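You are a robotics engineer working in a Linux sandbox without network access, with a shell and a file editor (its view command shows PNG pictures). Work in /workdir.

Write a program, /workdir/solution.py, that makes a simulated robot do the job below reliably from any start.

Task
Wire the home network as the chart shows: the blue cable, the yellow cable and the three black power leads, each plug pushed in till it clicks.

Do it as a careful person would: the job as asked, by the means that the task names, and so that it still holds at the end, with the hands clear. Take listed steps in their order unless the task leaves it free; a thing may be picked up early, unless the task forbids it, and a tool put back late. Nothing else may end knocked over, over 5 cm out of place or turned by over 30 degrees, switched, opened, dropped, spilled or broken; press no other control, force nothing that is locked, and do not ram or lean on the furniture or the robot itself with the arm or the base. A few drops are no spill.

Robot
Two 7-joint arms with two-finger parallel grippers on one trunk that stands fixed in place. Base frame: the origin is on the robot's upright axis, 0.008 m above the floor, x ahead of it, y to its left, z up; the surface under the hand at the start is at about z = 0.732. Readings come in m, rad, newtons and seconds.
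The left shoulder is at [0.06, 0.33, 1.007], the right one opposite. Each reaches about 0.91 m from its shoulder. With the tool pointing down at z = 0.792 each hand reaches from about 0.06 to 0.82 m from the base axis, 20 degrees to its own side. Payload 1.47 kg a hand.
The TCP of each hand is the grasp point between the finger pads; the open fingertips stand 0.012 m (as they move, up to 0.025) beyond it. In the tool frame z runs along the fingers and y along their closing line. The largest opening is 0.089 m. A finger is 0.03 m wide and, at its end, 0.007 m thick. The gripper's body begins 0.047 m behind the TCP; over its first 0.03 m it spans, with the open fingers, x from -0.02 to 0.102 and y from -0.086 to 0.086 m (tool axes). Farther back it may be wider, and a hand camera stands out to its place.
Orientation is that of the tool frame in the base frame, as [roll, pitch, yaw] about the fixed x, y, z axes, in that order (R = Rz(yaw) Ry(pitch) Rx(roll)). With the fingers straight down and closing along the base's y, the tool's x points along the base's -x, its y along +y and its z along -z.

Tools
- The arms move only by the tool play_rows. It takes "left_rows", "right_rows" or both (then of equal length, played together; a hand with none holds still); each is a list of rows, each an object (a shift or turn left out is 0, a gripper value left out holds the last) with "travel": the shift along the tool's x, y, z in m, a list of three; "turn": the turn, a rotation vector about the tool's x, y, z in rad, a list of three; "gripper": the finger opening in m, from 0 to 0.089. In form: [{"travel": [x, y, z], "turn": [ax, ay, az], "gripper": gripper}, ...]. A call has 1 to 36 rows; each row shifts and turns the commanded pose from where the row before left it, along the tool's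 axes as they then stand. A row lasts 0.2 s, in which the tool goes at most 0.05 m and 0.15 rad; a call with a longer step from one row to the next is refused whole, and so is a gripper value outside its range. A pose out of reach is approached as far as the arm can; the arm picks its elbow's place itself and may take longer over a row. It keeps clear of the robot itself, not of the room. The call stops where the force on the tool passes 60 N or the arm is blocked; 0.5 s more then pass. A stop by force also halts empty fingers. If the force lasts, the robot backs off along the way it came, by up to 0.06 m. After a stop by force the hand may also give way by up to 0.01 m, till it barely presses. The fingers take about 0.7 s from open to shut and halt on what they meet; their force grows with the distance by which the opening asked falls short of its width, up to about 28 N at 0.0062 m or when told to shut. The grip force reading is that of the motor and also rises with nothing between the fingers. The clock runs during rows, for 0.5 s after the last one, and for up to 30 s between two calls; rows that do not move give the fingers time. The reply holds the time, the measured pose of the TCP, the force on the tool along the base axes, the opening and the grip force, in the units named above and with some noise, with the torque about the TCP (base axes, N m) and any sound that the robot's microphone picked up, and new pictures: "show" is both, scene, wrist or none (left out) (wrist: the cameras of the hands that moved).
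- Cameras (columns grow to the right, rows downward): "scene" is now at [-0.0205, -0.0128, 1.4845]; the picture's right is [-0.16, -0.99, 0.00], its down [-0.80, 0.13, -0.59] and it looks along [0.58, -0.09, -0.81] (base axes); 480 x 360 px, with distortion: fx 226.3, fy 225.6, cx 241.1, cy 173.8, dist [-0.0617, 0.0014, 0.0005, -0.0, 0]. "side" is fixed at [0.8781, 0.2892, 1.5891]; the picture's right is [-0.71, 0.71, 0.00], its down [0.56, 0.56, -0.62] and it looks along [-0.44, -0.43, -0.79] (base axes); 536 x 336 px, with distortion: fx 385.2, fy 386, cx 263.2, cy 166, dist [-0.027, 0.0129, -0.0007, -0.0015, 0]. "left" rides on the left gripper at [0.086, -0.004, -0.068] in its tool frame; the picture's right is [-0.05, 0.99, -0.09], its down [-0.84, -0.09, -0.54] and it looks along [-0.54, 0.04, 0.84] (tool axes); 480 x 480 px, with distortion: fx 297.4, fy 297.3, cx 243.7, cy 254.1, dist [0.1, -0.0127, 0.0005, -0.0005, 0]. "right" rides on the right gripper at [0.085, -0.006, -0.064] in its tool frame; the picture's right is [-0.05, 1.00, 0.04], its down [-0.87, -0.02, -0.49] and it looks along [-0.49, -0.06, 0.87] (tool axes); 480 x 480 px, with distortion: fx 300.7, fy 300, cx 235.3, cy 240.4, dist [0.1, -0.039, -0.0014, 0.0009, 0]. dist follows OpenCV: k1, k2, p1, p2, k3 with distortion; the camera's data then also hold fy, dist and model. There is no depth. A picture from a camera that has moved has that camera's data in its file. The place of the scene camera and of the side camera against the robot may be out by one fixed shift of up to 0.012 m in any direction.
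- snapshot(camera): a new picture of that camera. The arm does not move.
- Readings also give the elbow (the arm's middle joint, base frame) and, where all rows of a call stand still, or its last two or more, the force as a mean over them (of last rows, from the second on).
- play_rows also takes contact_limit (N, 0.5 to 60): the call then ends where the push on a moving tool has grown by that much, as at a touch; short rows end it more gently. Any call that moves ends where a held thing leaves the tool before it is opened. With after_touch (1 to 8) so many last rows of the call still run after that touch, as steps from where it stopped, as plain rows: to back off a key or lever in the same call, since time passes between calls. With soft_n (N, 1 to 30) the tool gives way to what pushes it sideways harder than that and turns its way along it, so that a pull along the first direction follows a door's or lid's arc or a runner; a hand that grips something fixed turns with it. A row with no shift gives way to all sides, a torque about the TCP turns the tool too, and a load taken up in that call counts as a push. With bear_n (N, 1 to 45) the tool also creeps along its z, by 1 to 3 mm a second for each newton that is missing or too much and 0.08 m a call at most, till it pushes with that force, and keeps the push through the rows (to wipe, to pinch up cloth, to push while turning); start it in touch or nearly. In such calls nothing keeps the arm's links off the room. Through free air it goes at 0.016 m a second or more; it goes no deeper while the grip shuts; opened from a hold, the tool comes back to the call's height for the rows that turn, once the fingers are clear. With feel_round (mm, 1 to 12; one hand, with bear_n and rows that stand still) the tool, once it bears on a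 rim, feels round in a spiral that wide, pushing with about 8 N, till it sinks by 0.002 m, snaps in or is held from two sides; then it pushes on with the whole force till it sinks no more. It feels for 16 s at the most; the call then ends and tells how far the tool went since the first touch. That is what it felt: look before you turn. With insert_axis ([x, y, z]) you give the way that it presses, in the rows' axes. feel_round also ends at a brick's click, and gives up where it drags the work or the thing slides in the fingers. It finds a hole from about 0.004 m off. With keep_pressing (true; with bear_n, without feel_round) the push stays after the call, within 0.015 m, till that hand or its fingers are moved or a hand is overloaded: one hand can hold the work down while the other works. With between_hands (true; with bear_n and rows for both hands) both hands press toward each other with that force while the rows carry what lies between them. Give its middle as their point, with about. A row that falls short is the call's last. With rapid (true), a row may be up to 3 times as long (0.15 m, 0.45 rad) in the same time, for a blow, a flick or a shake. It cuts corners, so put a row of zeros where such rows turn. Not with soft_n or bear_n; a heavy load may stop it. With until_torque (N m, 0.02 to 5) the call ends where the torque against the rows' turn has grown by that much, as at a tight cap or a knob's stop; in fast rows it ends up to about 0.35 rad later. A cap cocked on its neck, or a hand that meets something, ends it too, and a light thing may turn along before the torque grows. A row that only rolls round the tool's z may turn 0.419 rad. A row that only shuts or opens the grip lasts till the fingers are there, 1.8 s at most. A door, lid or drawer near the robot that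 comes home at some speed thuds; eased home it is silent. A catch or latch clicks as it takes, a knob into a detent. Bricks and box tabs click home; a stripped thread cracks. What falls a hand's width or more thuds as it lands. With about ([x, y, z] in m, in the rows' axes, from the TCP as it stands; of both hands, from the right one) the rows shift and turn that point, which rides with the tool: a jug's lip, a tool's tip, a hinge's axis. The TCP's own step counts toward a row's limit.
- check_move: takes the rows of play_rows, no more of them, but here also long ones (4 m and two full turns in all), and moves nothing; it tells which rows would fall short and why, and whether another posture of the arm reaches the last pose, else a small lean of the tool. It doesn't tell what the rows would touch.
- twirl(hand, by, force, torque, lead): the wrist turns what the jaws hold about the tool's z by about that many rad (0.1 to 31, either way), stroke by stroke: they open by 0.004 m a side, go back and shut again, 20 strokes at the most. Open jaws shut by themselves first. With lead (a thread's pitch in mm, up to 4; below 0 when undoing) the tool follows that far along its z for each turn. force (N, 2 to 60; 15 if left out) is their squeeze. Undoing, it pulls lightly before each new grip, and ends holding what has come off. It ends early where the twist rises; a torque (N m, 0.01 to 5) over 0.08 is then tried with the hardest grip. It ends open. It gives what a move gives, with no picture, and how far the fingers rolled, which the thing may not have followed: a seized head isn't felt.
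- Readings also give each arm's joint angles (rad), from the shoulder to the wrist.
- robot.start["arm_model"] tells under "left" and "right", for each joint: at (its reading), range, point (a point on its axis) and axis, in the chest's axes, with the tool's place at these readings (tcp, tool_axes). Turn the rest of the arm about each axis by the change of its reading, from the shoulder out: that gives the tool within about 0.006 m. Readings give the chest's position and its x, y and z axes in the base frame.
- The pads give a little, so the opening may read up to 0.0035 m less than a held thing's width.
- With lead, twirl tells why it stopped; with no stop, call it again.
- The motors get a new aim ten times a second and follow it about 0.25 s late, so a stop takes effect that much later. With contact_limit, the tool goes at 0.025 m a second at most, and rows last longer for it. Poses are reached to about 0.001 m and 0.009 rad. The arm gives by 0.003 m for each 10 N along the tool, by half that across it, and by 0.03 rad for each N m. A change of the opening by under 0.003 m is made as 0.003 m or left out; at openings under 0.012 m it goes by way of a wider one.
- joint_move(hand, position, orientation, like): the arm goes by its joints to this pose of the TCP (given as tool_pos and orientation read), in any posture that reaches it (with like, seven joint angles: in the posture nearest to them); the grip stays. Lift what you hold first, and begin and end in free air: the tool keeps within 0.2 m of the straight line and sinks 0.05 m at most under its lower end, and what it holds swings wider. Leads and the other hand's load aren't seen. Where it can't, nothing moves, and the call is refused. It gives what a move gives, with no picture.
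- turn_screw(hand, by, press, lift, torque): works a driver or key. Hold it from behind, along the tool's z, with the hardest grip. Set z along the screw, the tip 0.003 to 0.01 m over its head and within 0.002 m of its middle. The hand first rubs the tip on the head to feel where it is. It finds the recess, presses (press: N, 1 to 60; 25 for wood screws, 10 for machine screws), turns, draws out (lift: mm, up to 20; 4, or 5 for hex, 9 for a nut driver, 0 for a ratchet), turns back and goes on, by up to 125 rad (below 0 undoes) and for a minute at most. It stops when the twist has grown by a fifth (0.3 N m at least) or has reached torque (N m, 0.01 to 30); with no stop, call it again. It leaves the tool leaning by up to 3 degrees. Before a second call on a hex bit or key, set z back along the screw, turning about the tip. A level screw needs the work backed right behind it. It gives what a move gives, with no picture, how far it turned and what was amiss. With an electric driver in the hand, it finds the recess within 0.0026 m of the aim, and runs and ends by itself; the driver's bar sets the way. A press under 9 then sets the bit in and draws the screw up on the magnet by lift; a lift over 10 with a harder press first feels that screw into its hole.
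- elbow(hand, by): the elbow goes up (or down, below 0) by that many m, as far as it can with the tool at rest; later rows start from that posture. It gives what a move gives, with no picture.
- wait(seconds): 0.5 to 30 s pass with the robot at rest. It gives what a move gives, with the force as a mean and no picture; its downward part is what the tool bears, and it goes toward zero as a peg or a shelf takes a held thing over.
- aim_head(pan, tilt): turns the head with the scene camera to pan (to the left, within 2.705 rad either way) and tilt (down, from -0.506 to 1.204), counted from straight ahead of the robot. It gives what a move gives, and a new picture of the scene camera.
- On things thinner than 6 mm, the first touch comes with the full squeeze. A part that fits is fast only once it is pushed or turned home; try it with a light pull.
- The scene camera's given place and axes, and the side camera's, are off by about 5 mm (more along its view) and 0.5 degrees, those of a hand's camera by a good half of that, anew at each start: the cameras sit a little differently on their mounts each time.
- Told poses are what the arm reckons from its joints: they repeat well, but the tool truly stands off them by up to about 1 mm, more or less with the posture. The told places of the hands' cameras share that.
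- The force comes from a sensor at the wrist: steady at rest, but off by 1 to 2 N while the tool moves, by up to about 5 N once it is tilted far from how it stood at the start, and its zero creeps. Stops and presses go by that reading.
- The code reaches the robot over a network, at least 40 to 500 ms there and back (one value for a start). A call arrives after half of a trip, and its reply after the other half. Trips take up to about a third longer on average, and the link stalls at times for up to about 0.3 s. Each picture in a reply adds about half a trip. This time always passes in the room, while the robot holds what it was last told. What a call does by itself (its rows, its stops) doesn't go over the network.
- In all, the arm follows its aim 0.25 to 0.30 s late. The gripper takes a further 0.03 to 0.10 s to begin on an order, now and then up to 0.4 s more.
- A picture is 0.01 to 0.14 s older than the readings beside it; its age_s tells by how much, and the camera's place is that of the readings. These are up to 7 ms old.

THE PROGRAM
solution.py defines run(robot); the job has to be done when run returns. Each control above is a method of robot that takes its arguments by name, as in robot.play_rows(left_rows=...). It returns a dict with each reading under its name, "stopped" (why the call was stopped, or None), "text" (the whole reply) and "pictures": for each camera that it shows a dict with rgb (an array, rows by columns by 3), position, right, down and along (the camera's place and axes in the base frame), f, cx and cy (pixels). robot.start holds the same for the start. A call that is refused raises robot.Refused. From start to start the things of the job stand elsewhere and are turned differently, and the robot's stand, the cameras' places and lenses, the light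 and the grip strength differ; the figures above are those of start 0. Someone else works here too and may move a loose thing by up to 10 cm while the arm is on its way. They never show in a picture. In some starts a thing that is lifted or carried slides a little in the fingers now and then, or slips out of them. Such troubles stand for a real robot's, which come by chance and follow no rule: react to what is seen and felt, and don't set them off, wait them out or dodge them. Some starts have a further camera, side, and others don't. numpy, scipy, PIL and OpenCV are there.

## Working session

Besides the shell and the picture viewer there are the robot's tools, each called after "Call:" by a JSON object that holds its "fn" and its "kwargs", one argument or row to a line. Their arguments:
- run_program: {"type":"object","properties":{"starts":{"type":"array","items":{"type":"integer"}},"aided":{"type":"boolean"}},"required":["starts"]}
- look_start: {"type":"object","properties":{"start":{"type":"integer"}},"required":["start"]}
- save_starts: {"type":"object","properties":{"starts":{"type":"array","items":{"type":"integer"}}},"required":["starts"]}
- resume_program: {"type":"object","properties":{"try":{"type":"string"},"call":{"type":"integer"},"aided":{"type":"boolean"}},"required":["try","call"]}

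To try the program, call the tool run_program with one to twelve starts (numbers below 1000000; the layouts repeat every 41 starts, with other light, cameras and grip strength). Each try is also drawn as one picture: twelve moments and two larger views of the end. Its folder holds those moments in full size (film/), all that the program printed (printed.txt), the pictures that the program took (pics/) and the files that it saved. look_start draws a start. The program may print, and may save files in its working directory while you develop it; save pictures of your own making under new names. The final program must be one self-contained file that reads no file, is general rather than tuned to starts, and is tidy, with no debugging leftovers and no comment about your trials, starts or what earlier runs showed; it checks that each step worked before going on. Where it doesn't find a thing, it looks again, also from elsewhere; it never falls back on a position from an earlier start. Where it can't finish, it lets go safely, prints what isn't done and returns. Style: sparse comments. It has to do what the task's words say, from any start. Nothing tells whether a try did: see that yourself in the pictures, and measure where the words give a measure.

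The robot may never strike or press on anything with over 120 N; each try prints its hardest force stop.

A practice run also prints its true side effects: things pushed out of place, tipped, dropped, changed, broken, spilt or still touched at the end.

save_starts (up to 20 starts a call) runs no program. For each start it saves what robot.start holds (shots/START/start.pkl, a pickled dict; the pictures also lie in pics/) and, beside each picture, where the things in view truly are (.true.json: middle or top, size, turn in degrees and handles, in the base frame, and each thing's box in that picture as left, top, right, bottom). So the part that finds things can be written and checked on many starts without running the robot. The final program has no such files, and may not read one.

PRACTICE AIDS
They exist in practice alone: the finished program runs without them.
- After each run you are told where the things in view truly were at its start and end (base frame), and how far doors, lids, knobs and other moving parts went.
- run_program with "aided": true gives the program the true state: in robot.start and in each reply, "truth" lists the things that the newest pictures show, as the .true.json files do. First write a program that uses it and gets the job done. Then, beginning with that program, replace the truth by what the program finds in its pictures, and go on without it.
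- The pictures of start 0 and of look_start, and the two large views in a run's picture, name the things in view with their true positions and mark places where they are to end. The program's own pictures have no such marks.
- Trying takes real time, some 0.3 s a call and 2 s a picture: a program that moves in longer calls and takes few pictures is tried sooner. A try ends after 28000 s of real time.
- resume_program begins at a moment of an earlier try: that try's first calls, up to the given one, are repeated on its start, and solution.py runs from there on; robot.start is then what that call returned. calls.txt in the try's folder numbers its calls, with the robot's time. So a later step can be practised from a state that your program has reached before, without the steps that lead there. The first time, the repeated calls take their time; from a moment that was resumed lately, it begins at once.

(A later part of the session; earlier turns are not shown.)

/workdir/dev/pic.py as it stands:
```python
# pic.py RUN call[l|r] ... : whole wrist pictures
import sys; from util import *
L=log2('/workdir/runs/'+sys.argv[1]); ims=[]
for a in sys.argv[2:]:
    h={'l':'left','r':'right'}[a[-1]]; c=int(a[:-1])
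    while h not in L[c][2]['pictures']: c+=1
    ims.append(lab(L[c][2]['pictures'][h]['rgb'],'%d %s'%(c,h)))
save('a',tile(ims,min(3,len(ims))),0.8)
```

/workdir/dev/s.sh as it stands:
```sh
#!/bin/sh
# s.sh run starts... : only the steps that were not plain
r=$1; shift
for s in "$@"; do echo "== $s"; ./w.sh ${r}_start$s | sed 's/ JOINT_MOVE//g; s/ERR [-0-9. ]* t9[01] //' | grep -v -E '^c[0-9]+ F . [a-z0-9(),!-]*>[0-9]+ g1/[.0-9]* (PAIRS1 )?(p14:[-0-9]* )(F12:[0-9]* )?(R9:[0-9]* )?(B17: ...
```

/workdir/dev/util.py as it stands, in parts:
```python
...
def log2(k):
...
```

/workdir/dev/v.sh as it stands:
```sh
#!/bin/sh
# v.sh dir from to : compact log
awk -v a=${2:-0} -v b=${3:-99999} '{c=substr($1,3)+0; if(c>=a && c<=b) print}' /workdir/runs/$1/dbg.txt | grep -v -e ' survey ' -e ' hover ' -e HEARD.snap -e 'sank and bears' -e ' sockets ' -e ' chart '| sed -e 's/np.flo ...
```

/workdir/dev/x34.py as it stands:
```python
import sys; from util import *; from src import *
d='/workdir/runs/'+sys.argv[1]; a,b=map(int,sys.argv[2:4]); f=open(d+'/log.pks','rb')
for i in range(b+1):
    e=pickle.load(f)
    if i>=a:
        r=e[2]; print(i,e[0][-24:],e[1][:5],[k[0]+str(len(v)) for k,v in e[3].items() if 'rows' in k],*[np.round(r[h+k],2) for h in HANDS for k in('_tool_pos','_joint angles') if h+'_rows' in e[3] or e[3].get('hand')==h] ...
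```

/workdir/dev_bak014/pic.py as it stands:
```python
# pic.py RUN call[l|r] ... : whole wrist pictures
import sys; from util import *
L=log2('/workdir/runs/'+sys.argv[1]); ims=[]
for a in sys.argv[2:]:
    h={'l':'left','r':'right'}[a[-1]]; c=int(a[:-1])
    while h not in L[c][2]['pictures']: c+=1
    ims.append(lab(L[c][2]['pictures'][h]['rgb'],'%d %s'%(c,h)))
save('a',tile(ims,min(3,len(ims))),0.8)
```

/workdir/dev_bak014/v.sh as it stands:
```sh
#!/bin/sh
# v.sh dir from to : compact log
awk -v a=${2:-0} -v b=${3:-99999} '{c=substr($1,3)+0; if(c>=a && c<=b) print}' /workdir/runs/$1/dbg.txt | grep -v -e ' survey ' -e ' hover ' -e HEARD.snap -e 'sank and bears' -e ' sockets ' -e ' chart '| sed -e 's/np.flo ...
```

Call:
{"fn": "run_program", "kwargs": {
  "starts": [88,47,48,60,65,67,68,69,71,72,76,77],
  "aided": true
}}

```text
start 88: the program ran to its end; ended at 954 s after 397 calls; force stops 0; side effects: none; picture: runs/026_start88/film.png
truly, at the start (base frame, m): blue network cable middle [0.319, 0.081, 0.751]; blue network plug middle [0.297, 0.384, 0.755], turned 4.0 degrees; blue network plug middle [0.341, -0.221, 0.755], turned -176.0 degrees; yellow network cable middle [0.252, 0.094, 0.751]; yellow network plug middle [0.346, 0.278, 0.756], turned -41.0 degrees; yellow network plug middle [0.3, -0.093, 0.755], turned -139.0 degrees; black power lead middle [0.497, 0.084, 0.751]; black power plug middle [0.492, 0.366, 0.754], turned 1.0 degrees; black power plug middle [0.503, -0.197, 0.754], turned -179.0 degrees; black power lead middle [0.491, 0.029, 0.752]; black power plug middle [0.534, 0.305, 0.754], turned -10.0 degrees; black power plug middle [0.4, -0.226, 0.754], turned 140.0 degrees; black power lead middle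 [0.455, 0.022, 0.752]; black power plug middle [0.377, 0.287, 0.754], turned 26.0 degrees; black power plug middle [0.543, -0.236, 0.755], turned -158.0 degrees
truly, at the end (base frame, m): blue network cable middle [0.429, -0.067, 0.767]; blue network plug middle [0.549, 0.127, 0.792], turned -88.0 degrees; blue network plug middle [0.565, -0.25, 0.792], turned -88.0 degrees; yellow network cable middle [0.428, 0.249, 0.772]; yellow network plug middle [0.542, 0.306, 0.792], turned -88.0 degrees; yellow network plug middle [0.546, 0.215, 0.792], turned -88.0 degrees; black power lead middle [0.445, 0.163, 0.763]; black power plug middle [0.538, 0.365, 0.792], turned -87.0 degrees; black power plug middle [0.553, -0.013, 0.792], turned -87.0 degrees; black power lead middle [0.475, 0.031, 0.764]; black power plug middle [0.549, 0.081, 0.792], turned -88.0 degrees; black power plug middle [0.555, -0.061, 0.792], turned 108.0 degrees; black power lead middle [0.456, -0.101, 0.78]; black power plug middle [0.556, -0.109, 0.792], turned -88.0 degrees; black power plug middle [0.561, -0.204, 0.793], turned -179.0 degrees
real time 1438

start 47: the program ran to its end; ended at 1288 s after 457 calls; force stops 0; side effects: none; picture: runs/026_start47/film.png
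truly, at the start (base frame, m): blue network cable middle [0.319, 0.081, 0.751]; blue network plug middle [0.297, 0.384, 0.755], turned 4.0 degrees; blue network plug middle [0.341, -0.221, 0.755], turned -176.0 degrees; yellow network cable middle [0.252, 0.095, 0.751]; yellow network plug middle [0.347, 0.278, 0.756], turned -41.0 degrees; yellow network plug middle [0.3, -0.093, 0.755], turned -139.0 degrees; black power lead middle [0.497, 0.084, 0.751]; black power plug middle [0.492, 0.366, 0.754], turned 1.0 degrees; black power plug middle [0.503, -0.197, 0.754], turned -179.0 degrees; black power lead middle [0.49, 0.029, 0.752]; black power plug middle [0.534, 0.305, 0.754], turned -10.0 degrees; black power plug middle [0.4, -0.227, 0.754], turned 140.0 degrees; black power lead middle [0.456, 0.022, 0.752]; black power plug middle [0.377, 0.286, 0.754], turned 25.0 degrees; black power plug middle [0.543, -0.236, 0.755], turned -158.0 degrees
truly, at the end (base frame, m): blue network cable middle [0.431, -0.067, 0.767]; blue network plug middle [0.549, 0.127, 0.792], turned -88.0 degrees; blue network plug middle [0.565, -0.25, 0.792], turned -88.0 degrees; yellow network cable middle [0.428, 0.251, 0.772]; yellow network plug middle [0.542, 0.306, 0.792], turned -89.0 degrees; yellow network plug middle [0.546, 0.215, 0.793], turned -88.0 degrees; black power lead middle [0.444, 0.163, 0.762]; black power plug middle [0.538, 0.365, 0.792], turned -88.0 degrees; black power plug middle [0.553, -0.013, 0.792], turned -87.0 degrees; black power lead middle [0.48, -0.02, 0.768]; black power plug middle [0.549, 0.081, 0.793], turned -88.0 degrees; black power plug middle [0.555, -0.061, 0.792], turned 92.0 degrees; black power lead middle [0.449, -0.165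, 0.766]; black power plug middle [0.557, -0.109, 0.793], turned -88.0 degrees; black power plug middle [0.561, -0.204, 0.793], turned -87.0 degrees
real time 1896

start 48: the program ran to its end; ended at 909 s after 420 calls; force stops 0; side effects: none; picture: runs/026_start48/film.png
truly, at the start (base frame, m): blue network cable middle [0.32, -0.029, 0.749]; blue network plug middle [0.291, 0.273, 0.753], turned 8.0 degrees; blue network plug middle [0.347, -0.33, 0.752], turned -175.0 degrees; yellow network cable middle [0.379, 0.145, 0.749]; yellow network plug middle [0.334, 0.359, 0.752], turned -9.0 degrees; yellow network plug middle [0.416, -0.075, 0.752], turned -171.0 degrees; black power lead middle [0.323, 0.076, 0.748]; black power plug middle [0.268, 0.352, 0.752], turned 11.0 degrees; black power plug middle [0.379, -0.199, 0.752], turned -169.0 degrees; black power lead middle [0.487, 0.014, 0.748]; black power plug middle [0.504, 0.295, 0.752], turned -4.0 degrees; black power plug middle [0.468, -0.267, 0.752], turned 176.0 degrees; black power lead middle [0.496, -0.053, 0.749]; black power plug middle [0.537, 0.163, 0.752], turned -60.0 degrees; black power plug middle [0.535, -0.304, 0.752], turned -149.0 degrees
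truly, at the end (base frame, m): blue network cable middle [0.453, -0.088, 0.763]; blue network plug middle [0.558, 0.114, 0.789], turned -83.0 degrees; blue network plug middle [0.601, -0.26, 0.79], turned -84.0 degrees; yellow network cable middle [0.451, 0.185, 0.771]; yellow network plug middle [0.537, 0.291, 0.79], turned -82.0 degrees; yellow network plug middle [0.547, 0.201, 0.79], turned -81.0 degrees; black power lead middle [0.453, 0.13, 0.763]; black power plug middle [0.528, 0.351, 0.79], turned -82.0 degrees; black power plug middle [0.572, -0.025, 0.79], turned -83.0 degrees; black power lead middle [0.492, 0.018, 0.76]; black power plug middle [0.561, 0.068, 0.79], turned -83.0 degrees; black power plug middle [0.578, -0.073, 0.79], turned 139.0 degrees; black power lead middle [0.48, -0.116, 0.765]; black power plug middle [0.583, -0.12, 0.79], turned -84.0 degrees; black power plug middle [0.594, -0.215, 0.789], turned 1.0 degrees
real time 1473

start 60: the program ran to its end; ended at 979 s after 348 calls; force stops 0; side effects: none; picture: runs/026_start60/film.png
truly, at the start (base frame, m): blue network cable middle [0.232, -0.201, 0.735]; blue network plug middle [0.262, 0.101, 0.739], turned 0.0 degrees; blue network plug middle [0.228, -0.499, 0.739], turned -162.0 degrees; yellow network cable middle [0.386, 0.048, 0.736]; yellow network plug middle [0.376, 0.268, 0.739], turned -10.0 degrees; yellow network plug middle [0.357, -0.17, 0.739], turned 162.0 degrees; black power lead middle [0.406, -0.2, 0.736]; black power plug middle [0.475, 0.052, 0.738], turned -28.0 degrees; black power plug middle [0.367, -0.462, 0.738], turned -172.0 degrees; black power lead middle [0.452, 0.003, 0.734]; black power plug middle [0.432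, 0.284, 0.738], turned 4.0 degrees; black power plug middle [0.47, -0.278, 0.738], turned -176.0 degrees; black power lead middle [0.379, -0.136, 0.735]; black power plug middle [0.314, 0.124, 0.738], turned 40.0 degrees; black power plug middle [0.44, -0.391, 0.738], turned -137.0 degrees; wiring chart middle [0.763, -0.127, 0.857], turned -87.0 degrees
truly, at the end (base frame, m): blue network cable middle [0.381, -0.195, 0.751]; blue network plug middle [0.512, -0.009, 0.776], turned -91.0 degrees; blue network plug middle [0.507, -0.386, 0.776], turned -91.0 degrees; yellow network cable middle [0.42, 0.093, 0.751]; yellow network plug middle [0.514, 0.171, 0.776], turned -91.0 degrees; yellow network plug middle [0.513, 0.079, 0.776], turned -91.0 degrees; black power lead middle [0.395, -0.23, 0.75]; black power plug middle [0.507, -0.244, 0.776], turned -92.0 degrees; black power plug middle [0.506, -0.339, 0.776], turned -6.0 degrees; black power lead middle [0.4, 0.044, 0.749]; black power plug middle [0.514, 0.23, 0.776], turned -90.0 degrees; black power plug middle [0.508, -0.148, 0.776], turned -91.0 degrees; black power lead middle [0.42, -0.071, 0.751]; black power plug middle [0.51, -0.054, 0.776], turned -91.0 degrees; black power plug middle [0.508, -0.197, 0.776], turned -91.0 degrees
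real time 1370

start 65: the program ran to its end; ended at 1024 s after 416 calls; force stops 0; side effects: none; picture: runs/026_start65/film.png
truly, at the start (base frame, m): blue network cable middle [0.349, -0.152, 0.748]; blue network plug middle [0.414, 0.125, 0.752], turned -34.0 degrees; blue network plug middle [0.308, -0.439, 0.752], turned 148.0 degrees; yellow network cable middle [0.545, 0.008, 0.75]; yellow network plug middle [0.536, 0.221, 0.752], turned 19.0 degrees; yellow network plug middle [0.472, -0.198, 0.752], turned 154.0 degrees; black power lead middle [0.517, -0.145, 0.748]; black power plug middle [0.615, 0.118, 0.752], turned -20.0 degrees; black power plug middle [0.419, -0.409, 0.751], turned 160.0 degrees; black power lead middle [0.419, -0.045, 0.748]; black power plug middle [0.464, 0.193, 0.751], turned 28.0 degrees; black power plug middle [0.435, -0.271, 0.752], turned -169.0 degrees; black power lead middle [0.57, -0.006, 0.749]; black power plug middle [0.602, 0.257, 0.751], turned -4.0 degrees; black power plug middle [0.532, -0.241, 0.751], turned -151.0 degrees
truly, at the end (base frame, m): blue network cable middle [0.46, -0.175, 0.763]; blue network plug middle [0.606, -0.003, 0.789], turned -96.0 degrees; blue network plug middle [0.565, -0.377, 0.789], turned -97.0 degrees; yellow network cable middle [0.505, 0.129, 0.768]; yellow network plug middle [0.626, 0.175, 0.789], turned -97.0 degrees; yellow network plug middle [0.616, 0.084, 0.789], turned -96.0 degrees; black power lead middle [0.541, -0.222, 0.794]; black power plug middle [0.578, -0.237, 0.789], turned -96.0 degrees; black power plug middle [0.568, -0.332, 0.789], turned 20.0 degrees; black power lead middle [0.519, -0.037, 0.767]; black power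 plug middle [0.6, -0.048, 0.789], turned -97.0 degrees; black power plug middle [0.584, -0.19, 0.789], turned -96.0 degrees; black power lead middle [0.504, 0.05, 0.762]; black power plug middle [0.631, 0.235, 0.789], turned 171.0 degrees; black power plug middle [0.589, -0.142, 0.789], turned -96.0 degrees
real time 1490

start 67: the program ran to its end; ended at 718 s after 313 calls; force stops 0; side effects: none; picture: runs/026_start67/film.png
truly, at the start (base frame, m): blue network cable middle [0.435, -0.129, 0.734]; blue network plug middle [0.379, 0.168, 0.737], turned 9.0 degrees; blue network plug middle [0.469, -0.429, 0.737], turned -173.0 degrees; yellow network cable middle [0.431, 0.076, 0.733]; yellow network plug middle [0.454, 0.298, 0.737], turned -14.0 degrees; yellow network plug middle [0.41, -0.146, 0.737], turned 173.0 degrees; black power lead middle [0.476, 0.062, 0.735]; black power plug middle [0.492, 0.322, 0.736], turned 29.0 degrees; black power plug middle [0.486, -0.175, 0.737], turned 159.0 degrees; black power lead middle [0.543, -0.034, 0.733]; black power plug middle [0.562, 0.239, 0.736], turned -24.0 degrees; black power plug middle [0.463, -0.293, 0.736], turned 152.0 degrees; black power lead middle [0.642, -0.14, 0.733]; black power plug middle [0.677, 0.139, 0.736], turned -5.0 degrees; black power plug middle [0.63, -0.421, 0.736], turned 175.0 degrees
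truly, at the end (base frame, m): blue network cable middle [0.526, -0.127, 0.749]; blue network plug middle [0.667, 0.054, 0.774], turned -94.0 degrees; blue network plug middle [0.639, -0.321, 0.774], turned -95.0 degrees; yellow network cable middle [0.563, 0.181, 0.753]; yellow network plug middle [0.681, 0.233, 0.774], turned -95.0 degrees; yellow network plug middle [0.674, 0.142, 0.774], turned -94.0 degrees; black power lead middle [0.581, 0.083, 0.743]; black power plug middle [0.684, 0.293, 0.774], turned -94.0 degrees; black power plug middle [0.655, -0.085, 0.774], turned -95.0 degrees; black power lead middle [0.583, -0.064, 0.745]; black power plug middle [0.662, 0.009, 0.774], turned -95.0 degrees; black power plug middle [0.651, -0.133, 0.774], turned -95.0 degrees; black power lead middle [0.603, -0.176, 0.75]; black power plug middle [0.64, -0.276, 0.774], turned 86.0 degrees
real time 1087

start 68: the program ran to its end; ended at 811 s after 322 calls; force stops 0; side effects: none; picture: runs/026_start68/film.png
truly, at the start (base frame, m): blue network cable middle [0.287, -0.044, 0.744]; blue network plug middle [0.277, 0.258, 0.747], turned 14.0 degrees; blue network plug middle [0.275, -0.347, 0.747], turned 178.0 degrees; yellow network cable middle [0.365, 0.224, 0.744]; yellow network plug middle [0.304, 0.428, 0.747], turned 31.0 degrees; yellow network plug middle [0.336, 0.008, 0.747], turned 161.0 degrees; black power lead middle [0.498, 0.152, 0.743]; black power plug middle [0.45, 0.423, 0.747], turned -2.0 degrees; black power plug middle [0.54, -0.122, 0.747], turned -171.0 degrees; black power lead middle [0.469, 0.154, 0.745]; black power plug middle [0.488, 0.432, 0.747], turned 2.0 degrees; black power plug middle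 [0.457, -0.126, 0.747], turned -179.0 degrees; black power lead middle [0.441, 0.051, 0.745]; black power plug middle [0.435, 0.316, 0.747], turned -15.0 degrees; black power plug middle [0.443, -0.206, 0.748], turned -145.0 degrees
truly, at the end (base frame, m): blue network cable middle [0.428, -0.009, 0.759]; blue network plug middle [0.54, 0.187, 0.785], turned -86.0 degrees; blue network plug middle [0.567, -0.189, 0.785], turned -86.0 degrees; yellow network cable middle [0.415, 0.305, 0.764]; yellow network plug middle [0.527, 0.365, 0.785], turned -86.0 degrees; yellow network plug middle [0.534, 0.275, 0.785], turned -86.0 degrees; black power lead middle [0.496, 0.105, 0.757]; black power plug middle [0.541, 0.141, 0.785], turned -86.0 degrees; black power plug middle [0.552, -0.001, 0.785], turned 79.0 degrees; black power lead middle [0.465, 0.195, 0.757]; black power plug middle [0.521, 0.425, 0.784], turned -85.0 degrees; black power plug middle [0.548, 0.047, 0.785], turned -85.0 degrees; black power lead middle [0.485, 0.002, 0.766]; black power plug middle [0.555, -0.048, 0.785], turned -86.0 degrees; black power plug middle [0.561, -0.143, 0.786], turned -87.0 degrees
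real time 1264

start 69: the program ran to its end; ended at 967 s after 379 calls; force stops 0; side effects: none; picture: runs/026_start69/film.png
truly, at the start (base frame, m): blue network cable middle [0.328, -0.139, 0.745]; blue network plug middle [0.32, 0.159, 0.748], turned -10.0 degrees; blue network plug middle [0.336, -0.433, 0.748], turned -159.0 degrees; yellow network cable middle [0.343, 0.06, 0.744]; yellow network plug middle [0.369, 0.278, 0.748], turned -20.0 degrees; yellow network plug middle [0.388, -0.152, 0.748], turned -158.0 degrees; black power lead middle [0.368, 0.011, 0.744]; black power plug middle [0.426, 0.27, 0.747], turned -8.0 degrees; black power plug middle [0.309, -0.25, 0.747], turned 145.0 degrees; black power lead middle [0.488, -0.035, 0.744]; black power plug middle [0.478, 0.23, 0.747], turned 28.0 degrees; black power plug middle [0.387, -0.266, 0.747], turned 132.0 degrees; black power lead middle [0.515, -0.084, 0.744]; black power plug middle [0.555, 0.188, 0.747], turned -8.0 degrees; black power plug middle [0.5, -0.361, 0.747], turned 172.0 degrees
truly, at the end (base frame, m): blue network cable middle [0.463, -0.105, 0.759]; blue network plug middle [0.573, 0.042, 0.785], turned -95.0 degrees; blue network plug middle [0.538, -0.333, 0.785], turned -95.0 degrees; yellow network cable middle [0.469, 0.178, 0.764]; yellow network plug middle [0.59, 0.221, 0.785], turned -96.0 degrees; yellow network plug middle [0.581, 0.13, 0.785], turned -95.0 degrees; black power lead middle [0.487, 0.071, 0.755]; black power plug middle [0.593, 0.28, 0.785], turned -95.0 degrees; black power plug middle [0.558, -0.097, 0.785], turned -95.0 degrees; black power lead middle [0.526, -0.062, 0.758]; black power plug middle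 [0.567, -0.003, 0.785], turned -95.0 degrees; black power plug middle [0.554, -0.145, 0.785], turned -95.0 degrees; black power lead middle [0.504, -0.163, 0.761]; black power plug middle [0.55, -0.192, 0.785], turned -96.0 degrees; black power plug middle [0.541, -0.287, 0.785], turned 85.0 degrees
real time 1409

start 71: the program ran to its end; ended at 991 s after 373 calls; force stops 0; side effects: none; picture: runs/026_start71/film.png
truly, at the start (base frame, m): blue network cable middle [0.49, 0.0, 0.752]; blue network plug middle [0.452, 0.293, 0.755], turned 24.0 degrees; blue network plug middle [0.537, -0.292, 0.755], turned 174.0 degrees; yellow network cable middle [0.435, 0.055, 0.752]; yellow network plug middle [0.389, 0.268, 0.755], turned 9.0 degrees; yellow network plug middle [0.427, -0.164, 0.755], turned 170.0 degrees; black power lead middle [0.482, -0.121, 0.751]; black power plug middle [0.469, 0.16, 0.755], turned 2.0 degrees; black power plug middle [0.496, -0.402, 0.755], turned -177.0 degrees; black power lead middle [0.597, -0.019, 0.752]; black power plug middle [0.505, 0.241, 0.755], turned 32.0 degrees; black power plug middle [0.672, -0.289, 0.755], turned -155.0 degrees; black power lead middle [0.572, -0.101, 0.751]; black power plug middle [0.624, 0.155, 0.755], turned -20.0 degrees; black power plug middle [0.548, -0.347, 0.755], turned 114.0 degrees
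truly, at the end (base frame, m): blue network cable middle [0.539, -0.138, 0.767]; blue network plug middle [0.645, 0.059, 0.793], turned -85.0 degrees; blue network plug middle [0.673, -0.317, 0.793], turned -86.0 degrees; yellow network cable middle [0.521, 0.169, 0.772]; yellow network plug middle [0.632, 0.238, 0.793], turned -86.0 degrees; yellow network plug middle [0.638, 0.147, 0.793], turned -86.0 degrees; black power lead middle [0.539, -0.191, 0.766]; black power plug middle [0.661, -0.176, 0.793], turned -86.0 degrees; black power plug middle [0.668, -0.271, 0.793], turned -86.0 degrees; black power lead middle [0.54, 0.085, 0.766]; black power plug middle [0.624, 0.297, 0.793], turned -85.0 degrees; black power plug middle [0.654, -0.081, 0.793], turned -86.0 degrees; black power lead middle [0.583, -0.082, 0.765]; black power plug middle [0.645, 0.013, 0.792], turned -86.0 degrees; black power plug middle [0.657, -0.129, 0.793], turned -86.0 degrees
real time 1360

start 72: the program ran to its end; ended at 1196 s after 440 calls; force stops 0; side effects: none; picture: runs/026_start72/film.png
truly, at the start (base frame, m): blue network cable middle [0.331, -0.024, 0.742]; blue network plug middle [0.273, 0.251, 0.745], turned 42.0 degrees; blue network plug middle [0.353, -0.305, 0.745], turned -148.0 degrees; yellow network cable middle [0.364, 0.095, 0.742]; yellow network plug middle [0.313, 0.309, 0.745], turned 21.0 degrees; yellow network plug middle [0.351, -0.124, 0.745], turned 167.0 degrees; black power lead middle [0.401, 0.047, 0.741]; black power plug middle [0.354, 0.298, 0.745], turned 50.0 degrees; black power plug middle [0.422, -0.214, 0.745], turned -148.0 degrees; black power lead middle [0.481, 0.14, 0.742]; black power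 plug middle [0.405, 0.381, 0.745], turned -33.0 degrees; black power plug middle [0.553, -0.121, 0.745], turned -166.0 degrees; black power lead middle [0.469, 0.127, 0.741]; black power plug middle [0.522, 0.378, 0.745], turned 40.0 degrees; black power plug middle [0.474, -0.107, 0.745], turned -122.0 degrees
truly, at the end (base frame, m): blue network cable middle [0.428, -0.034, 0.759]; blue network plug middle [0.547, 0.159, 0.783], turned -88.0 degrees; blue network plug middle [0.561, -0.218, 0.783], turned -88.0 degrees; yellow network cable middle [0.427, 0.279, 0.762]; yellow network plug middle [0.541, 0.338, 0.783], turned -88.0 degrees; yellow network plug middle [0.544, 0.246, 0.783], turned -86.0 degrees; black power lead middle [0.473, -0.056, 0.766]; black power plug middle [0.554, -0.077, 0.783], turned -88.0 degrees; black power plug middle [0.558, -0.172, 0.783], turned 37.0 degrees; black power lead middle [0.448, 0.027, 0.753]; black power plug middle [0.547, 0.113, 0.782], turned -88.0 degrees; black power plug middle [0.552, -0.029, 0.783], turned -88.0 degrees; black power lead middle [0.439, 0.208, 0.753]; black power plug middle [0.537, 0.398, 0.783], turned -88.0 degrees; black power plug middle [0.551, 0.019, 0.782], turned -88.0 degrees
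real time 2017

start 76: the program ran to its end; ended at 743 s after 303 calls; force stops 0; side effects: none; picture: runs/026_start76/film.png
truly, at the start (base frame, m): blue network cable middle [0.342, 0.031, 0.738]; blue network plug middle [0.278, 0.326, 0.741], turned 10.0 degrees; blue network plug middle [0.365, -0.268, 0.741], turned 177.0 degrees; yellow network cable middle [0.442, 0.252, 0.739]; yellow network plug middle [0.468, 0.472, 0.741], turned -17.0 degrees; yellow network plug middle [0.428, 0.029, 0.742], turned 174.0 degrees; black power lead middle [0.547, -0.059, 0.737]; black power plug middle [0.517, 0.2, 0.741], turned -11.0 degrees; black power plug middle [0.453, -0.29, 0.741], turned 143.0 degrees; black power lead middle [0.391, 0.135, 0.737]; black power plug middle [0.361, 0.38, 0.741], turned -58.0 degrees; black power plug middle [0.411, -0.12, 0.741], turned 154.0 degrees; black power lead middle [0.508, 0.089, 0.737]; black power plug middle [0.501, 0.34, 0.741], turned 10.0 degrees; black power plug middle [0.482, -0.175, 0.741], turned 164.0 degrees
truly, at the end (base frame, m): blue network cable middle [0.458, -0.006, 0.753]; blue network plug middle [0.568, 0.191, 0.779], turned -85.0 degrees; blue network plug middle [0.6, -0.184, 0.779], turned -85.0 degrees; yellow network cable middle [0.443, 0.301, 0.759]; yellow network plug middle [0.553, 0.37, 0.779], turned -86.0 degrees; yellow network plug middle [0.56, 0.279, 0.78], turned -85.0 degrees; black power lead middle [0.547, -0.04, 0.756]; black power plug middle [0.587, -0.044, 0.779], turned -85.0 degrees; black power plug middle [0.595, -0.138, 0.779], turned -85.0 degrees; black power lead middle [0.461, 0.233, 0.75]; black power plug middle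 [0.547, 0.43, 0.778], turned -85.0 degrees; black power plug middle [0.579, 0.052, 0.779], turned -85.0 degrees; black power lead middle [0.511, 0.091, 0.754]; black power plug middle [0.571, 0.146, 0.779], turned -86.0 degrees; black power plug middle [0.583, 0.004, 0.779], turned -85.0 degrees
real time 1087

start 77: the program ran to its end; ended at 915 s after 381 calls; force stops 0; side effects: none; picture: runs/026_start77/film.png
truly, at the start (base frame, m): blue network cable middle [0.49, -0.146, 0.754]; blue network plug middle [0.397, 0.133, 0.756], turned 12.0 degrees; blue network plug middle [0.5, -0.437, 0.756], turned 165.0 degrees; yellow network cable middle [0.45, 0.101, 0.756]; yellow network plug middle [0.424, 0.316, 0.757], turned 23.0 degrees; yellow network plug middle [0.417, -0.117, 0.757], turned 168.0 degrees; black power lead middle [0.473, 0.02, 0.752]; black power plug middle [0.475, 0.299, 0.756], turned 0.0 degrees; black power plug middle [0.487, -0.258, 0.756], turned 170.0 degrees; black power lead middle [0.611, -0.083, 0.752]; black power plug middle [0.564, 0.187, 0.756], turned -15.0 degrees; black power plug middle [0.694, -0.35, 0.756], turned -164.0 degrees; black power lead middle [0.572, 0.013, 0.754]; black power plug middle [0.503, 0.265, 0.756], turned 13.0 degrees; black power plug middle [0.617, -0.253, 0.756], turned -152.0 degrees
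truly, at the end (base frame, m): blue network cable middle [0.574, -0.126, 0.768]; blue network plug middle [0.668, 0.057, 0.794], turned -86.0 degrees; blue network plug middle [0.694, -0.319, 0.794], turned -86.0 degrees; yellow network cable middle [0.544, 0.176, 0.774]; yellow network plug middle [0.656, 0.235, 0.794], turned -86.0 degrees; yellow network plug middle [0.662, 0.144, 0.794], turned -86.0 degrees; black power lead middle [0.575, 0.072, 0.766]; black power plug middle [0.651, 0.295, 0.794], turned -86.0 degrees; black power plug middle [0.676, -0.083, 0.794], turned -86.0 degrees; black power lead middle [0.623, -0.142, 0.778]; black power plug middle [0.682, -0.178, 0.794], turned -88.0 degrees; black power lead middle [0.604, -0.047, 0.772]; black power plug middle [0.67, 0.011, 0.794], turned -87.0 degrees
real time 1473
```

```bash
cd /workdir/dev; for k in 88 47 48 60 65 67 68 69 71 72 76 77; do echo $k seated $(grep -c SEATED ../runs/026_start$k/dbg.txt) pops $(grep -c "HEARD.*pop" ../runs/026_start$k/dbg.txt) thud $(grep -c "HEARD.*thud" ../runs/026_start$k/dbg.txt) astray $(grep -c ASTRAY ../runs/026_start$k/dbg.txt) crash $(grep -c CRASH ../runs/026_start$k/dbg.txt) lost $(grep -c LOST ../runs/026_start$k/dbg.txt); done; ./s.sh 026 88 47 48 60 65 69 71 72 77 | sed 's/ JOINT_MOVE//g' | cut -c1-190
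```

```text
88 seated 10 pops 0 thud 0 astray 1 crash 0 lost 0
47 seated 10 pops 0 thud 0 astray 2 crash 0 lost 0
48 seated 10 pops 0 thud 0 astray 0 crash 0 lost 0
60 seated 10 pops 0 thud 0 astray 0 crash 0 lost 0
65 seated 10 pops 0 thud 0 astray 0 crash 0 lost 0
67 seated 10 pops 0 thud 0 astray 0 crash 0 lost 0
68 seated 10 pops 0 thud 0 astray 0 crash 0 lost 0
69 seated 10 pops 0 thud 0 astray 0 crash 0 lost 0
71 seated 10 pops 0 thud 0 astray 0 crash 0 lost 0
72 seated 10 pops 0 thud 1 astray 0 crash 0 lost 0
76 seated 10 pops 0 thud 0 astray 0 crash 0 lost 0
77 seated 10 pops 0 thud 0 astray 0 crash 0 lost 0
== 88
c109 F l a0(60,182,7,106)->8 g1/.117 short0.0079 spare-1.0000
c128 S l a5(238,318,7,87)!->9 NONE
c289 F r a5(340,66,7,65)->9 ERR 0.3 -0.9 -1.3 -22 t69 g0/.000 short0.0011 spare0.0047 lay(540,80,-23 c0.00)
== 47
c58 F r a3(557,73,7,-92)->6 g1/.110 p14:1 F12:4 R9:4 B17:4 B22:5 B26:9 OK
c88 S l a5(346,10,7,91)!->9 ERR -4.1 -0.2 -7.2 -61 t53 g0/.007 short0.0003 spare0.0088 END lay(540,80,5 c0.00) SHORT SNAG SHORT SNAG SHORT
c241 F l l7(390,227,7,-95)->2 g1/.158 tow0.1033/0.1033 pinch0.0044
c360 F r a5(752,84,7,-32)->9 g1/.000 p14:4 R9:5 B17:5 B22:5 B26:8 R12:10 OK
== 48
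c271 F l u8(96,152,7,83)->4 g1/.057 tow0.1824/0.0691 pinch0.004
c294 F l u8(143,177,7,109)->4 g1/.110 SNAG SNAG
c321 F l u8(135,174,7,98)->4 g0/.034 tow0.118/0.0362 pinch0.004
c344 F l u8(212,145,7,53)->4 g0/.030 short0.0060 spare-1.0000
== 60
c258 F r u9(732,291,7,-70)->10 UNREACHABLE g0/.000 lay(735,240,-73 c0.00)
== 65
== 69
c177 S l u8(141,332,7,125)!->4 ERR -0.9 -1.5 11.1 -2 t77 g0/.000 tow0.0715/0.0715 pinch0.0045
== 71
== 72
c80 F r a3(495,98,7,-84)->6 g1/.006 p14:-0 F12:3 R9:4 B17:4 B22:4 B26:8 OK
c214 F l l7(421,206,7,-107)->2 g0/.050 short0.0006 spare-0.0014 END lay(390,150,-105 c0.00)
c235 F l l7(396,153,7,-80)->2 g1/.101 p14:-2 F12:4 R9:5 B17:5 B22:9 OK MIX
c263 F l a5(277,108,7,42)!->7 ERR 14.5 6.8 -3.8 19 t83 g1/.060 lay(405,110,19 c0.00) <thud>
c282 F l a5(393,121,7,-107)->7 g1/.000 lay(450,130,-99 c0.00)
c337 F r a1(537,164,7,-80)!->9 g1/.000 p14:2 F12:4 R9:5 B17:5 B22:5 B26:9 OK
== 77
c47 F r a3(540,213,7,-105)->6 g1/.000 PAIRS1 p14:3 R9:4 B17:4 B22:5 B26:9 OK
c133 F l a0(42,194,7,89)->0 g1/.175 tow0.1428/0.1428 pinch0.0027
```

View /workdir/runs/026_start77/film.png

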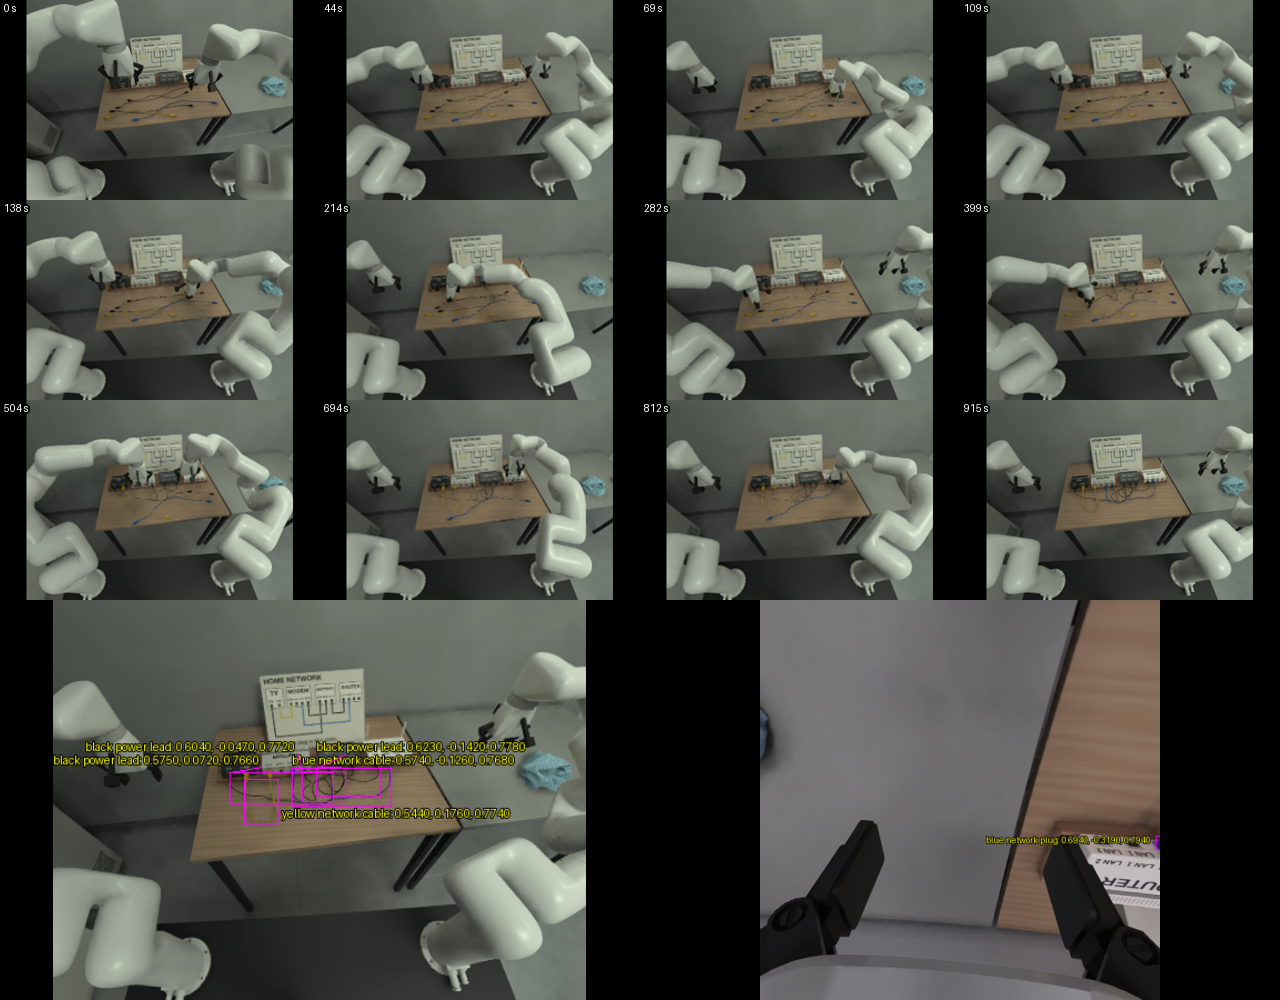

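```bash
cd /workdir/dev; cat > /tmp/t.py <<'EOF'
from util import *
for k in (67,77):
    L=log2('/workdir/runs/026_start%d'%k)
    seen={}
    for e in L[-9:]:
        for t in e[2].get('truth') or []:
            if 'black power plug' in t['name']: seen[round(t['centre'][1],2)]=np.round(t['centre'],3)
    print(k,[list(map(float,seen[y])) for y in sorted(seen)])
EOF
PYTHONPATH=.:$PYTHONPATH python3 /tmp/t.py; sh v.sh 026_start47 88 125 | cut -c1-330 | grep -v survey; echo; sh v.sh 026_start72 263 283 | cut -c1-250 | grep -v survey
```

```text
67 [[0.64, -0.276, 0.774], [0.648, -0.181, 0.774], [0.651, -0.133, 0.774], [0.655, -0.085, 0.774], [0.662, 0.009, 0.774], [0.684, 0.293, 0.774]]
77 [[0.689, -0.274, 0.794], [0.682, -0.178, 0.794], [0.679, -0.131, 0.794], [0.676, -0.083, 0.794], [0.67, 0.011, 0.794], [0.651, 0.295, 0.794]]
[c88 t245] JOINT_MOVE
[c88 t245] SHIFT left a5(346,10,7,91 m0.57 ERR -7.9 -0.9 -7.5 -34 t53) socket 9 tries 0 
[c92 t255] inspect a5(344,13,7,63 m0.39 ERR -4.1 -0.2 -7.2 -61 t53) raw 7.2 [-0.135 -0.09 ]
[c92 t255] grasp [-0.419 0.27 0. ] cost 1.16 ready 0 blocked 0.007 width 0.028
[c96 t267] pick short 0.0003 spare 0.0088 [0.1 0. 1.3] 27.9
[c96 t267] END 0
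[c97 t269] ASTRAY
[c97 t269] lay down 0.54 0.08 0.0895 crowd 0.0
[c98 t280] SHORT left : row 13 (row 13: joint 7 at its end ; short by 0.014 m and 0.087 rad)
[c98 t280] SNAG a5(340,20,30,63 m0.39 ERR -2.0 4.5 -2.7 -84 t86) [ 0.2 -0.6 0.6]
[c100 t286] SHORT left : row 2 (row 2: joint 7 at its end ; short by 0.028 m and 0.0 rad)
[c100 t286] SNAG a5(535,84,79,8 m0.39 ERR -2.1 4.9 -2.1 -90 t86) [ 0. -0.6 0.4]
[c101 t287] SHORT left : row 3 (row 3: joint 7 at its end ; short by 0.004 m and 0.0 rad)
[c111 t317] JOINT_MOVE
[c112 t319] JOINT_MOVE
[c112 t319] FETCH left a2(12,120,7,91 m0.80) socket 5 tries 1 
[c116 t329] inspect a2(12,119,6,92 m0.80 e -1.1 -1.3 0.5 0 t90) raw 5.0 [ 0.105 -0.09 ]
[c117 t331] elbow left 0.0459 from 0.9302 [-1.131 0.808 1.342 1.916 -0.75 1.354 -2.597]
[c117 t331] grasp [1.656 0.04 0. ] cost -0.55 ready 1 blocked 0.000 width 0.012
[c119 t336] elbow left -0.0214 from 0.5545 [-1.682 0.654 1.698 2.384 -0.681 1.042 -1.822]
[c123 t345] pick short 0.0006 spare 0.0000 [-0.1 -0.1 0.6] 28.1

[c263 t724] JOINT_MOVE
[c263 t724] FETCH left a5(277,108,7,42 m0.51 ERR 14.7 6.7 -2.8 15 t83) socket 7 tries 1 unsure
[c267 t732] inspect a5(277,108,6,46 m0.49 ERR 14.5 6.8 -3.8 19 t83) raw 6.8 [0.105 0.01 ]
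[c267 t732] grasp [0.844 0.04 0.1 ] cost 0.13 ready 1 blocked 0.060 width 0.012
[c271 t742] pick short 0.0010 spare 0.0000 [0.8 0. 0.6] 27.9
[c272 t744] lay down 0.405 0.11 0.3382 crowd 0.001
[c278 t764] HEARD thud
[c282 t773] JOINT_MOVE
[c282 t773] FETCH left a5(393,121,7,-107 m0.82) socket 7 tries 2 unsure
```

```bash
cd /workdir/dev; python3 x34.py 026_start72 268 280 | cut -c1-200; python3 x34.py 026_start47 96 112 | cut -c1-200
```

```text
268 fetch/pick/reach_round play_ ['l15'] [0.45 0.11 0.81] [-0.54  0.55  1.14  2.17 -0.7   0.96 -1.26]
269 pick/reach_round/guarded play_ ['l6'] [0.45 0.11 0.78] [-0.48  0.6   1.06  2.18 -0.76  0.91 -1.21]
270 pick/reach_round/guarded play_ ['l8'] [0.45 0.11 0.77] [-0.47  0.62  1.03  2.19 -0.8   0.87 -1.21]
271 ged_step/fetch/pick/grip play_ ['l1'] [0.45 0.11 0.77] [-0.47  0.62  1.03  2.19 -0.8   0.87 -1.21]
272 fetch/pick/guarded play_ ['l4'] [0.45 0.11 0.8 ] [-0.52  0.57  1.1   2.18 -0.72  0.92 -1.25]
273 lay_down/carry/guarded play_ ['l9'] [ 0.45 -0.01  0.79] [-0.14  0.8   1.04  1.9  -0.88  1.08 -1.48]
274 ed_step/lay_down/guarded play_ ['l7'] [ 0.45 -0.01  0.77] [-0.13  0.83  1.01  1.9  -0.92  1.04 -1.47]
275 wn/set_down/release/grip play_ ['l1'] [ 0.45 -0.01  0.77] [-0.13  0.83  1.01  1.9  -0.92  1.04 -1.46]
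276 et_down/release/withdraw play_ ['l2'] [ 0.45 -0.02  0.8 ] [-0.15  0.78  1.06  1.89 -0.86  1.09 -1.5 ]
277 release/withdraw/guarded play_ ['l3'] [ 0.45 -0.02  0.85] [-0.2   0.7   1.14  1.86 -0.76  1.17 -1.55]
278 survey/look play_ ['l11', 'r11'] [0.37 0.39 0.93] [-1.93  1.07  2.05  2.42 -0.82  1.6  -2.52] [ 0.38 -0.3   0.93] [-1.63  1.05  2.02  2.4  -0.8   1.56 -2.33]
279 survey/look play_ ['l6', 'r6'] [0.37 0.19 0.93] [-1.43  0.78  2.    2.38 -0.61  1.34 -2.15] [ 0.37 -0.1   0.93] [-1.03  0.76  1.84  2.24 -0.62  1.32 -2.03]
280 survey/look play_ ['l3', 'r3'] [0.45 0.2  0.93] [-1.38  0.71  1.9   2.31 -0.77  1.18 -2.18] [ 0.45 -0.1   0.93] [-0.98  0.7   1.73  2.17 -0.79  1.19 -2.05]
96 ged_step/fetch/pick/grip play_ ['l1'] [0.53 0.03 0.78] [-0.44  0.88  1.1   2.02 -1.29  0.77 -2.16]
97 fetch/pick/guarded play_ ['l4'] [0.53 0.03 0.81] [-0.5   0.82  1.17  2.06 -1.22  0.79 -2.2 ]
98 lay_down/carry/guarded play_ ['l16'] [ 0.48 -0.14  0.85] [-0.17  1.45  1.6   1.64 -1.47  1.32 -3.06]
99 lay_down/carry/guarded play_ ['l3'] [ 0.48 -0.15  0.85] [-0.13  1.54  1.7   1.6  -1.56  1.43 -3.06]
100 lay_down/carry/guarded play_ ['l7'] [ 0.48 -0.15  0.88] [-0.12  1.54  1.77  1.58 -1.56  1.5  -3.06]
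101 lay_down/carry/guarded play_ ['l3'] [ 0.48 -0.16  0.89] [-0.09  1.52  1.77  1.56 -1.55  1.5  -3.06]
102 ay_down/set_down/guarded play_ ['l1'] [ 0.48 -0.16  0.89] [-0.09  1.53  1.77  1.56 -1.55  1.5  -3.06]
103 ay_down/set_down/guarded play_ ['l36'] [ 0.49 -0.16  0.78] [-0.12  1.65  1.62  1.6  -1.67  1.35 -3.06]
104 wn/set_down/release/grip play_ ['l1'] [ 0.49 -0.16  0.78] [-0.12  1.65  1.62  1.6  -1.67  1.35 -3.06]
105 et_down/release/withdraw play_ ['l2'] [ 0.48 -0.15  0.81] [-0.16  1.62  1.67  1.64 -1.64  1.4  -3.05]
106 release/withdraw/guarded play_ ['l3'] [ 0.48 -0.15  0.86] [-0.14  1.55  1.74  1.62 -1.57  1.46 -3.05]
107 survey/look play_ ['l13', 'r13'] [0.36 0.35 0.94] [-1.52  1.59  2.13  2.38 -1.02  2.04 -2.12] [ 0.39 -0.34  0.94] [-1.87  0.84  2.06  2.4  -0.67  1.44 -2.58]
108 survey/look play_ ['l6', 'r6'] [0.37 0.15 0.94] [-0.99  1.35  1.99  2.25 -0.97  1.76 -1.72] [ 0.38 -0.14  0.94] [-1.38  0.51  2.01  2.3  -0.39  1.23 -2.31]
109 survey/look play_ ['l3', 'r3'] [0.45 0.16 0.94] [-0.97  1.32  1.96  2.19 -1.19  1.71 -1.81] [ 0.45 -0.14  0.93] [-1.3   0.39  1.86  2.24 -0.47  1.03 -2.36]
110 survey/look play_ ['l6', 'r6'] [0.44 0.36 0.94] [-1.5   1.53  2.07  2.33 -1.23  1.86 -2.21] [ 0.46 -0.34  0.93] [-1.81  0.71  1.96  2.34 -0.73  1.17 -2.62]
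111 survey/ease/reset joint [] [0.4 0.3 1.1] [-1.68  0.89  2.33  2.04 -0.61  1.76 -2.39]
112 survey/ease/reset joint [] [ 0.4 -0.3  1.1] [-1.68  0.9   2.34  2.05 -0.62  1.76 -2.4 ]
```

```bash
cd /workdir/dev; python3 pic.py 026_start72 265l 267l 268l 278l 279l 285l; grep -c "HEARD.*thud" ../runs/02[2-6]*/dbg.txt | grep -v ":0"
```

```text
../runs/024_start50/dbg.txt:1
../runs/025_start98/dbg.txt:1
../runs/026_start72/dbg.txt:1
```

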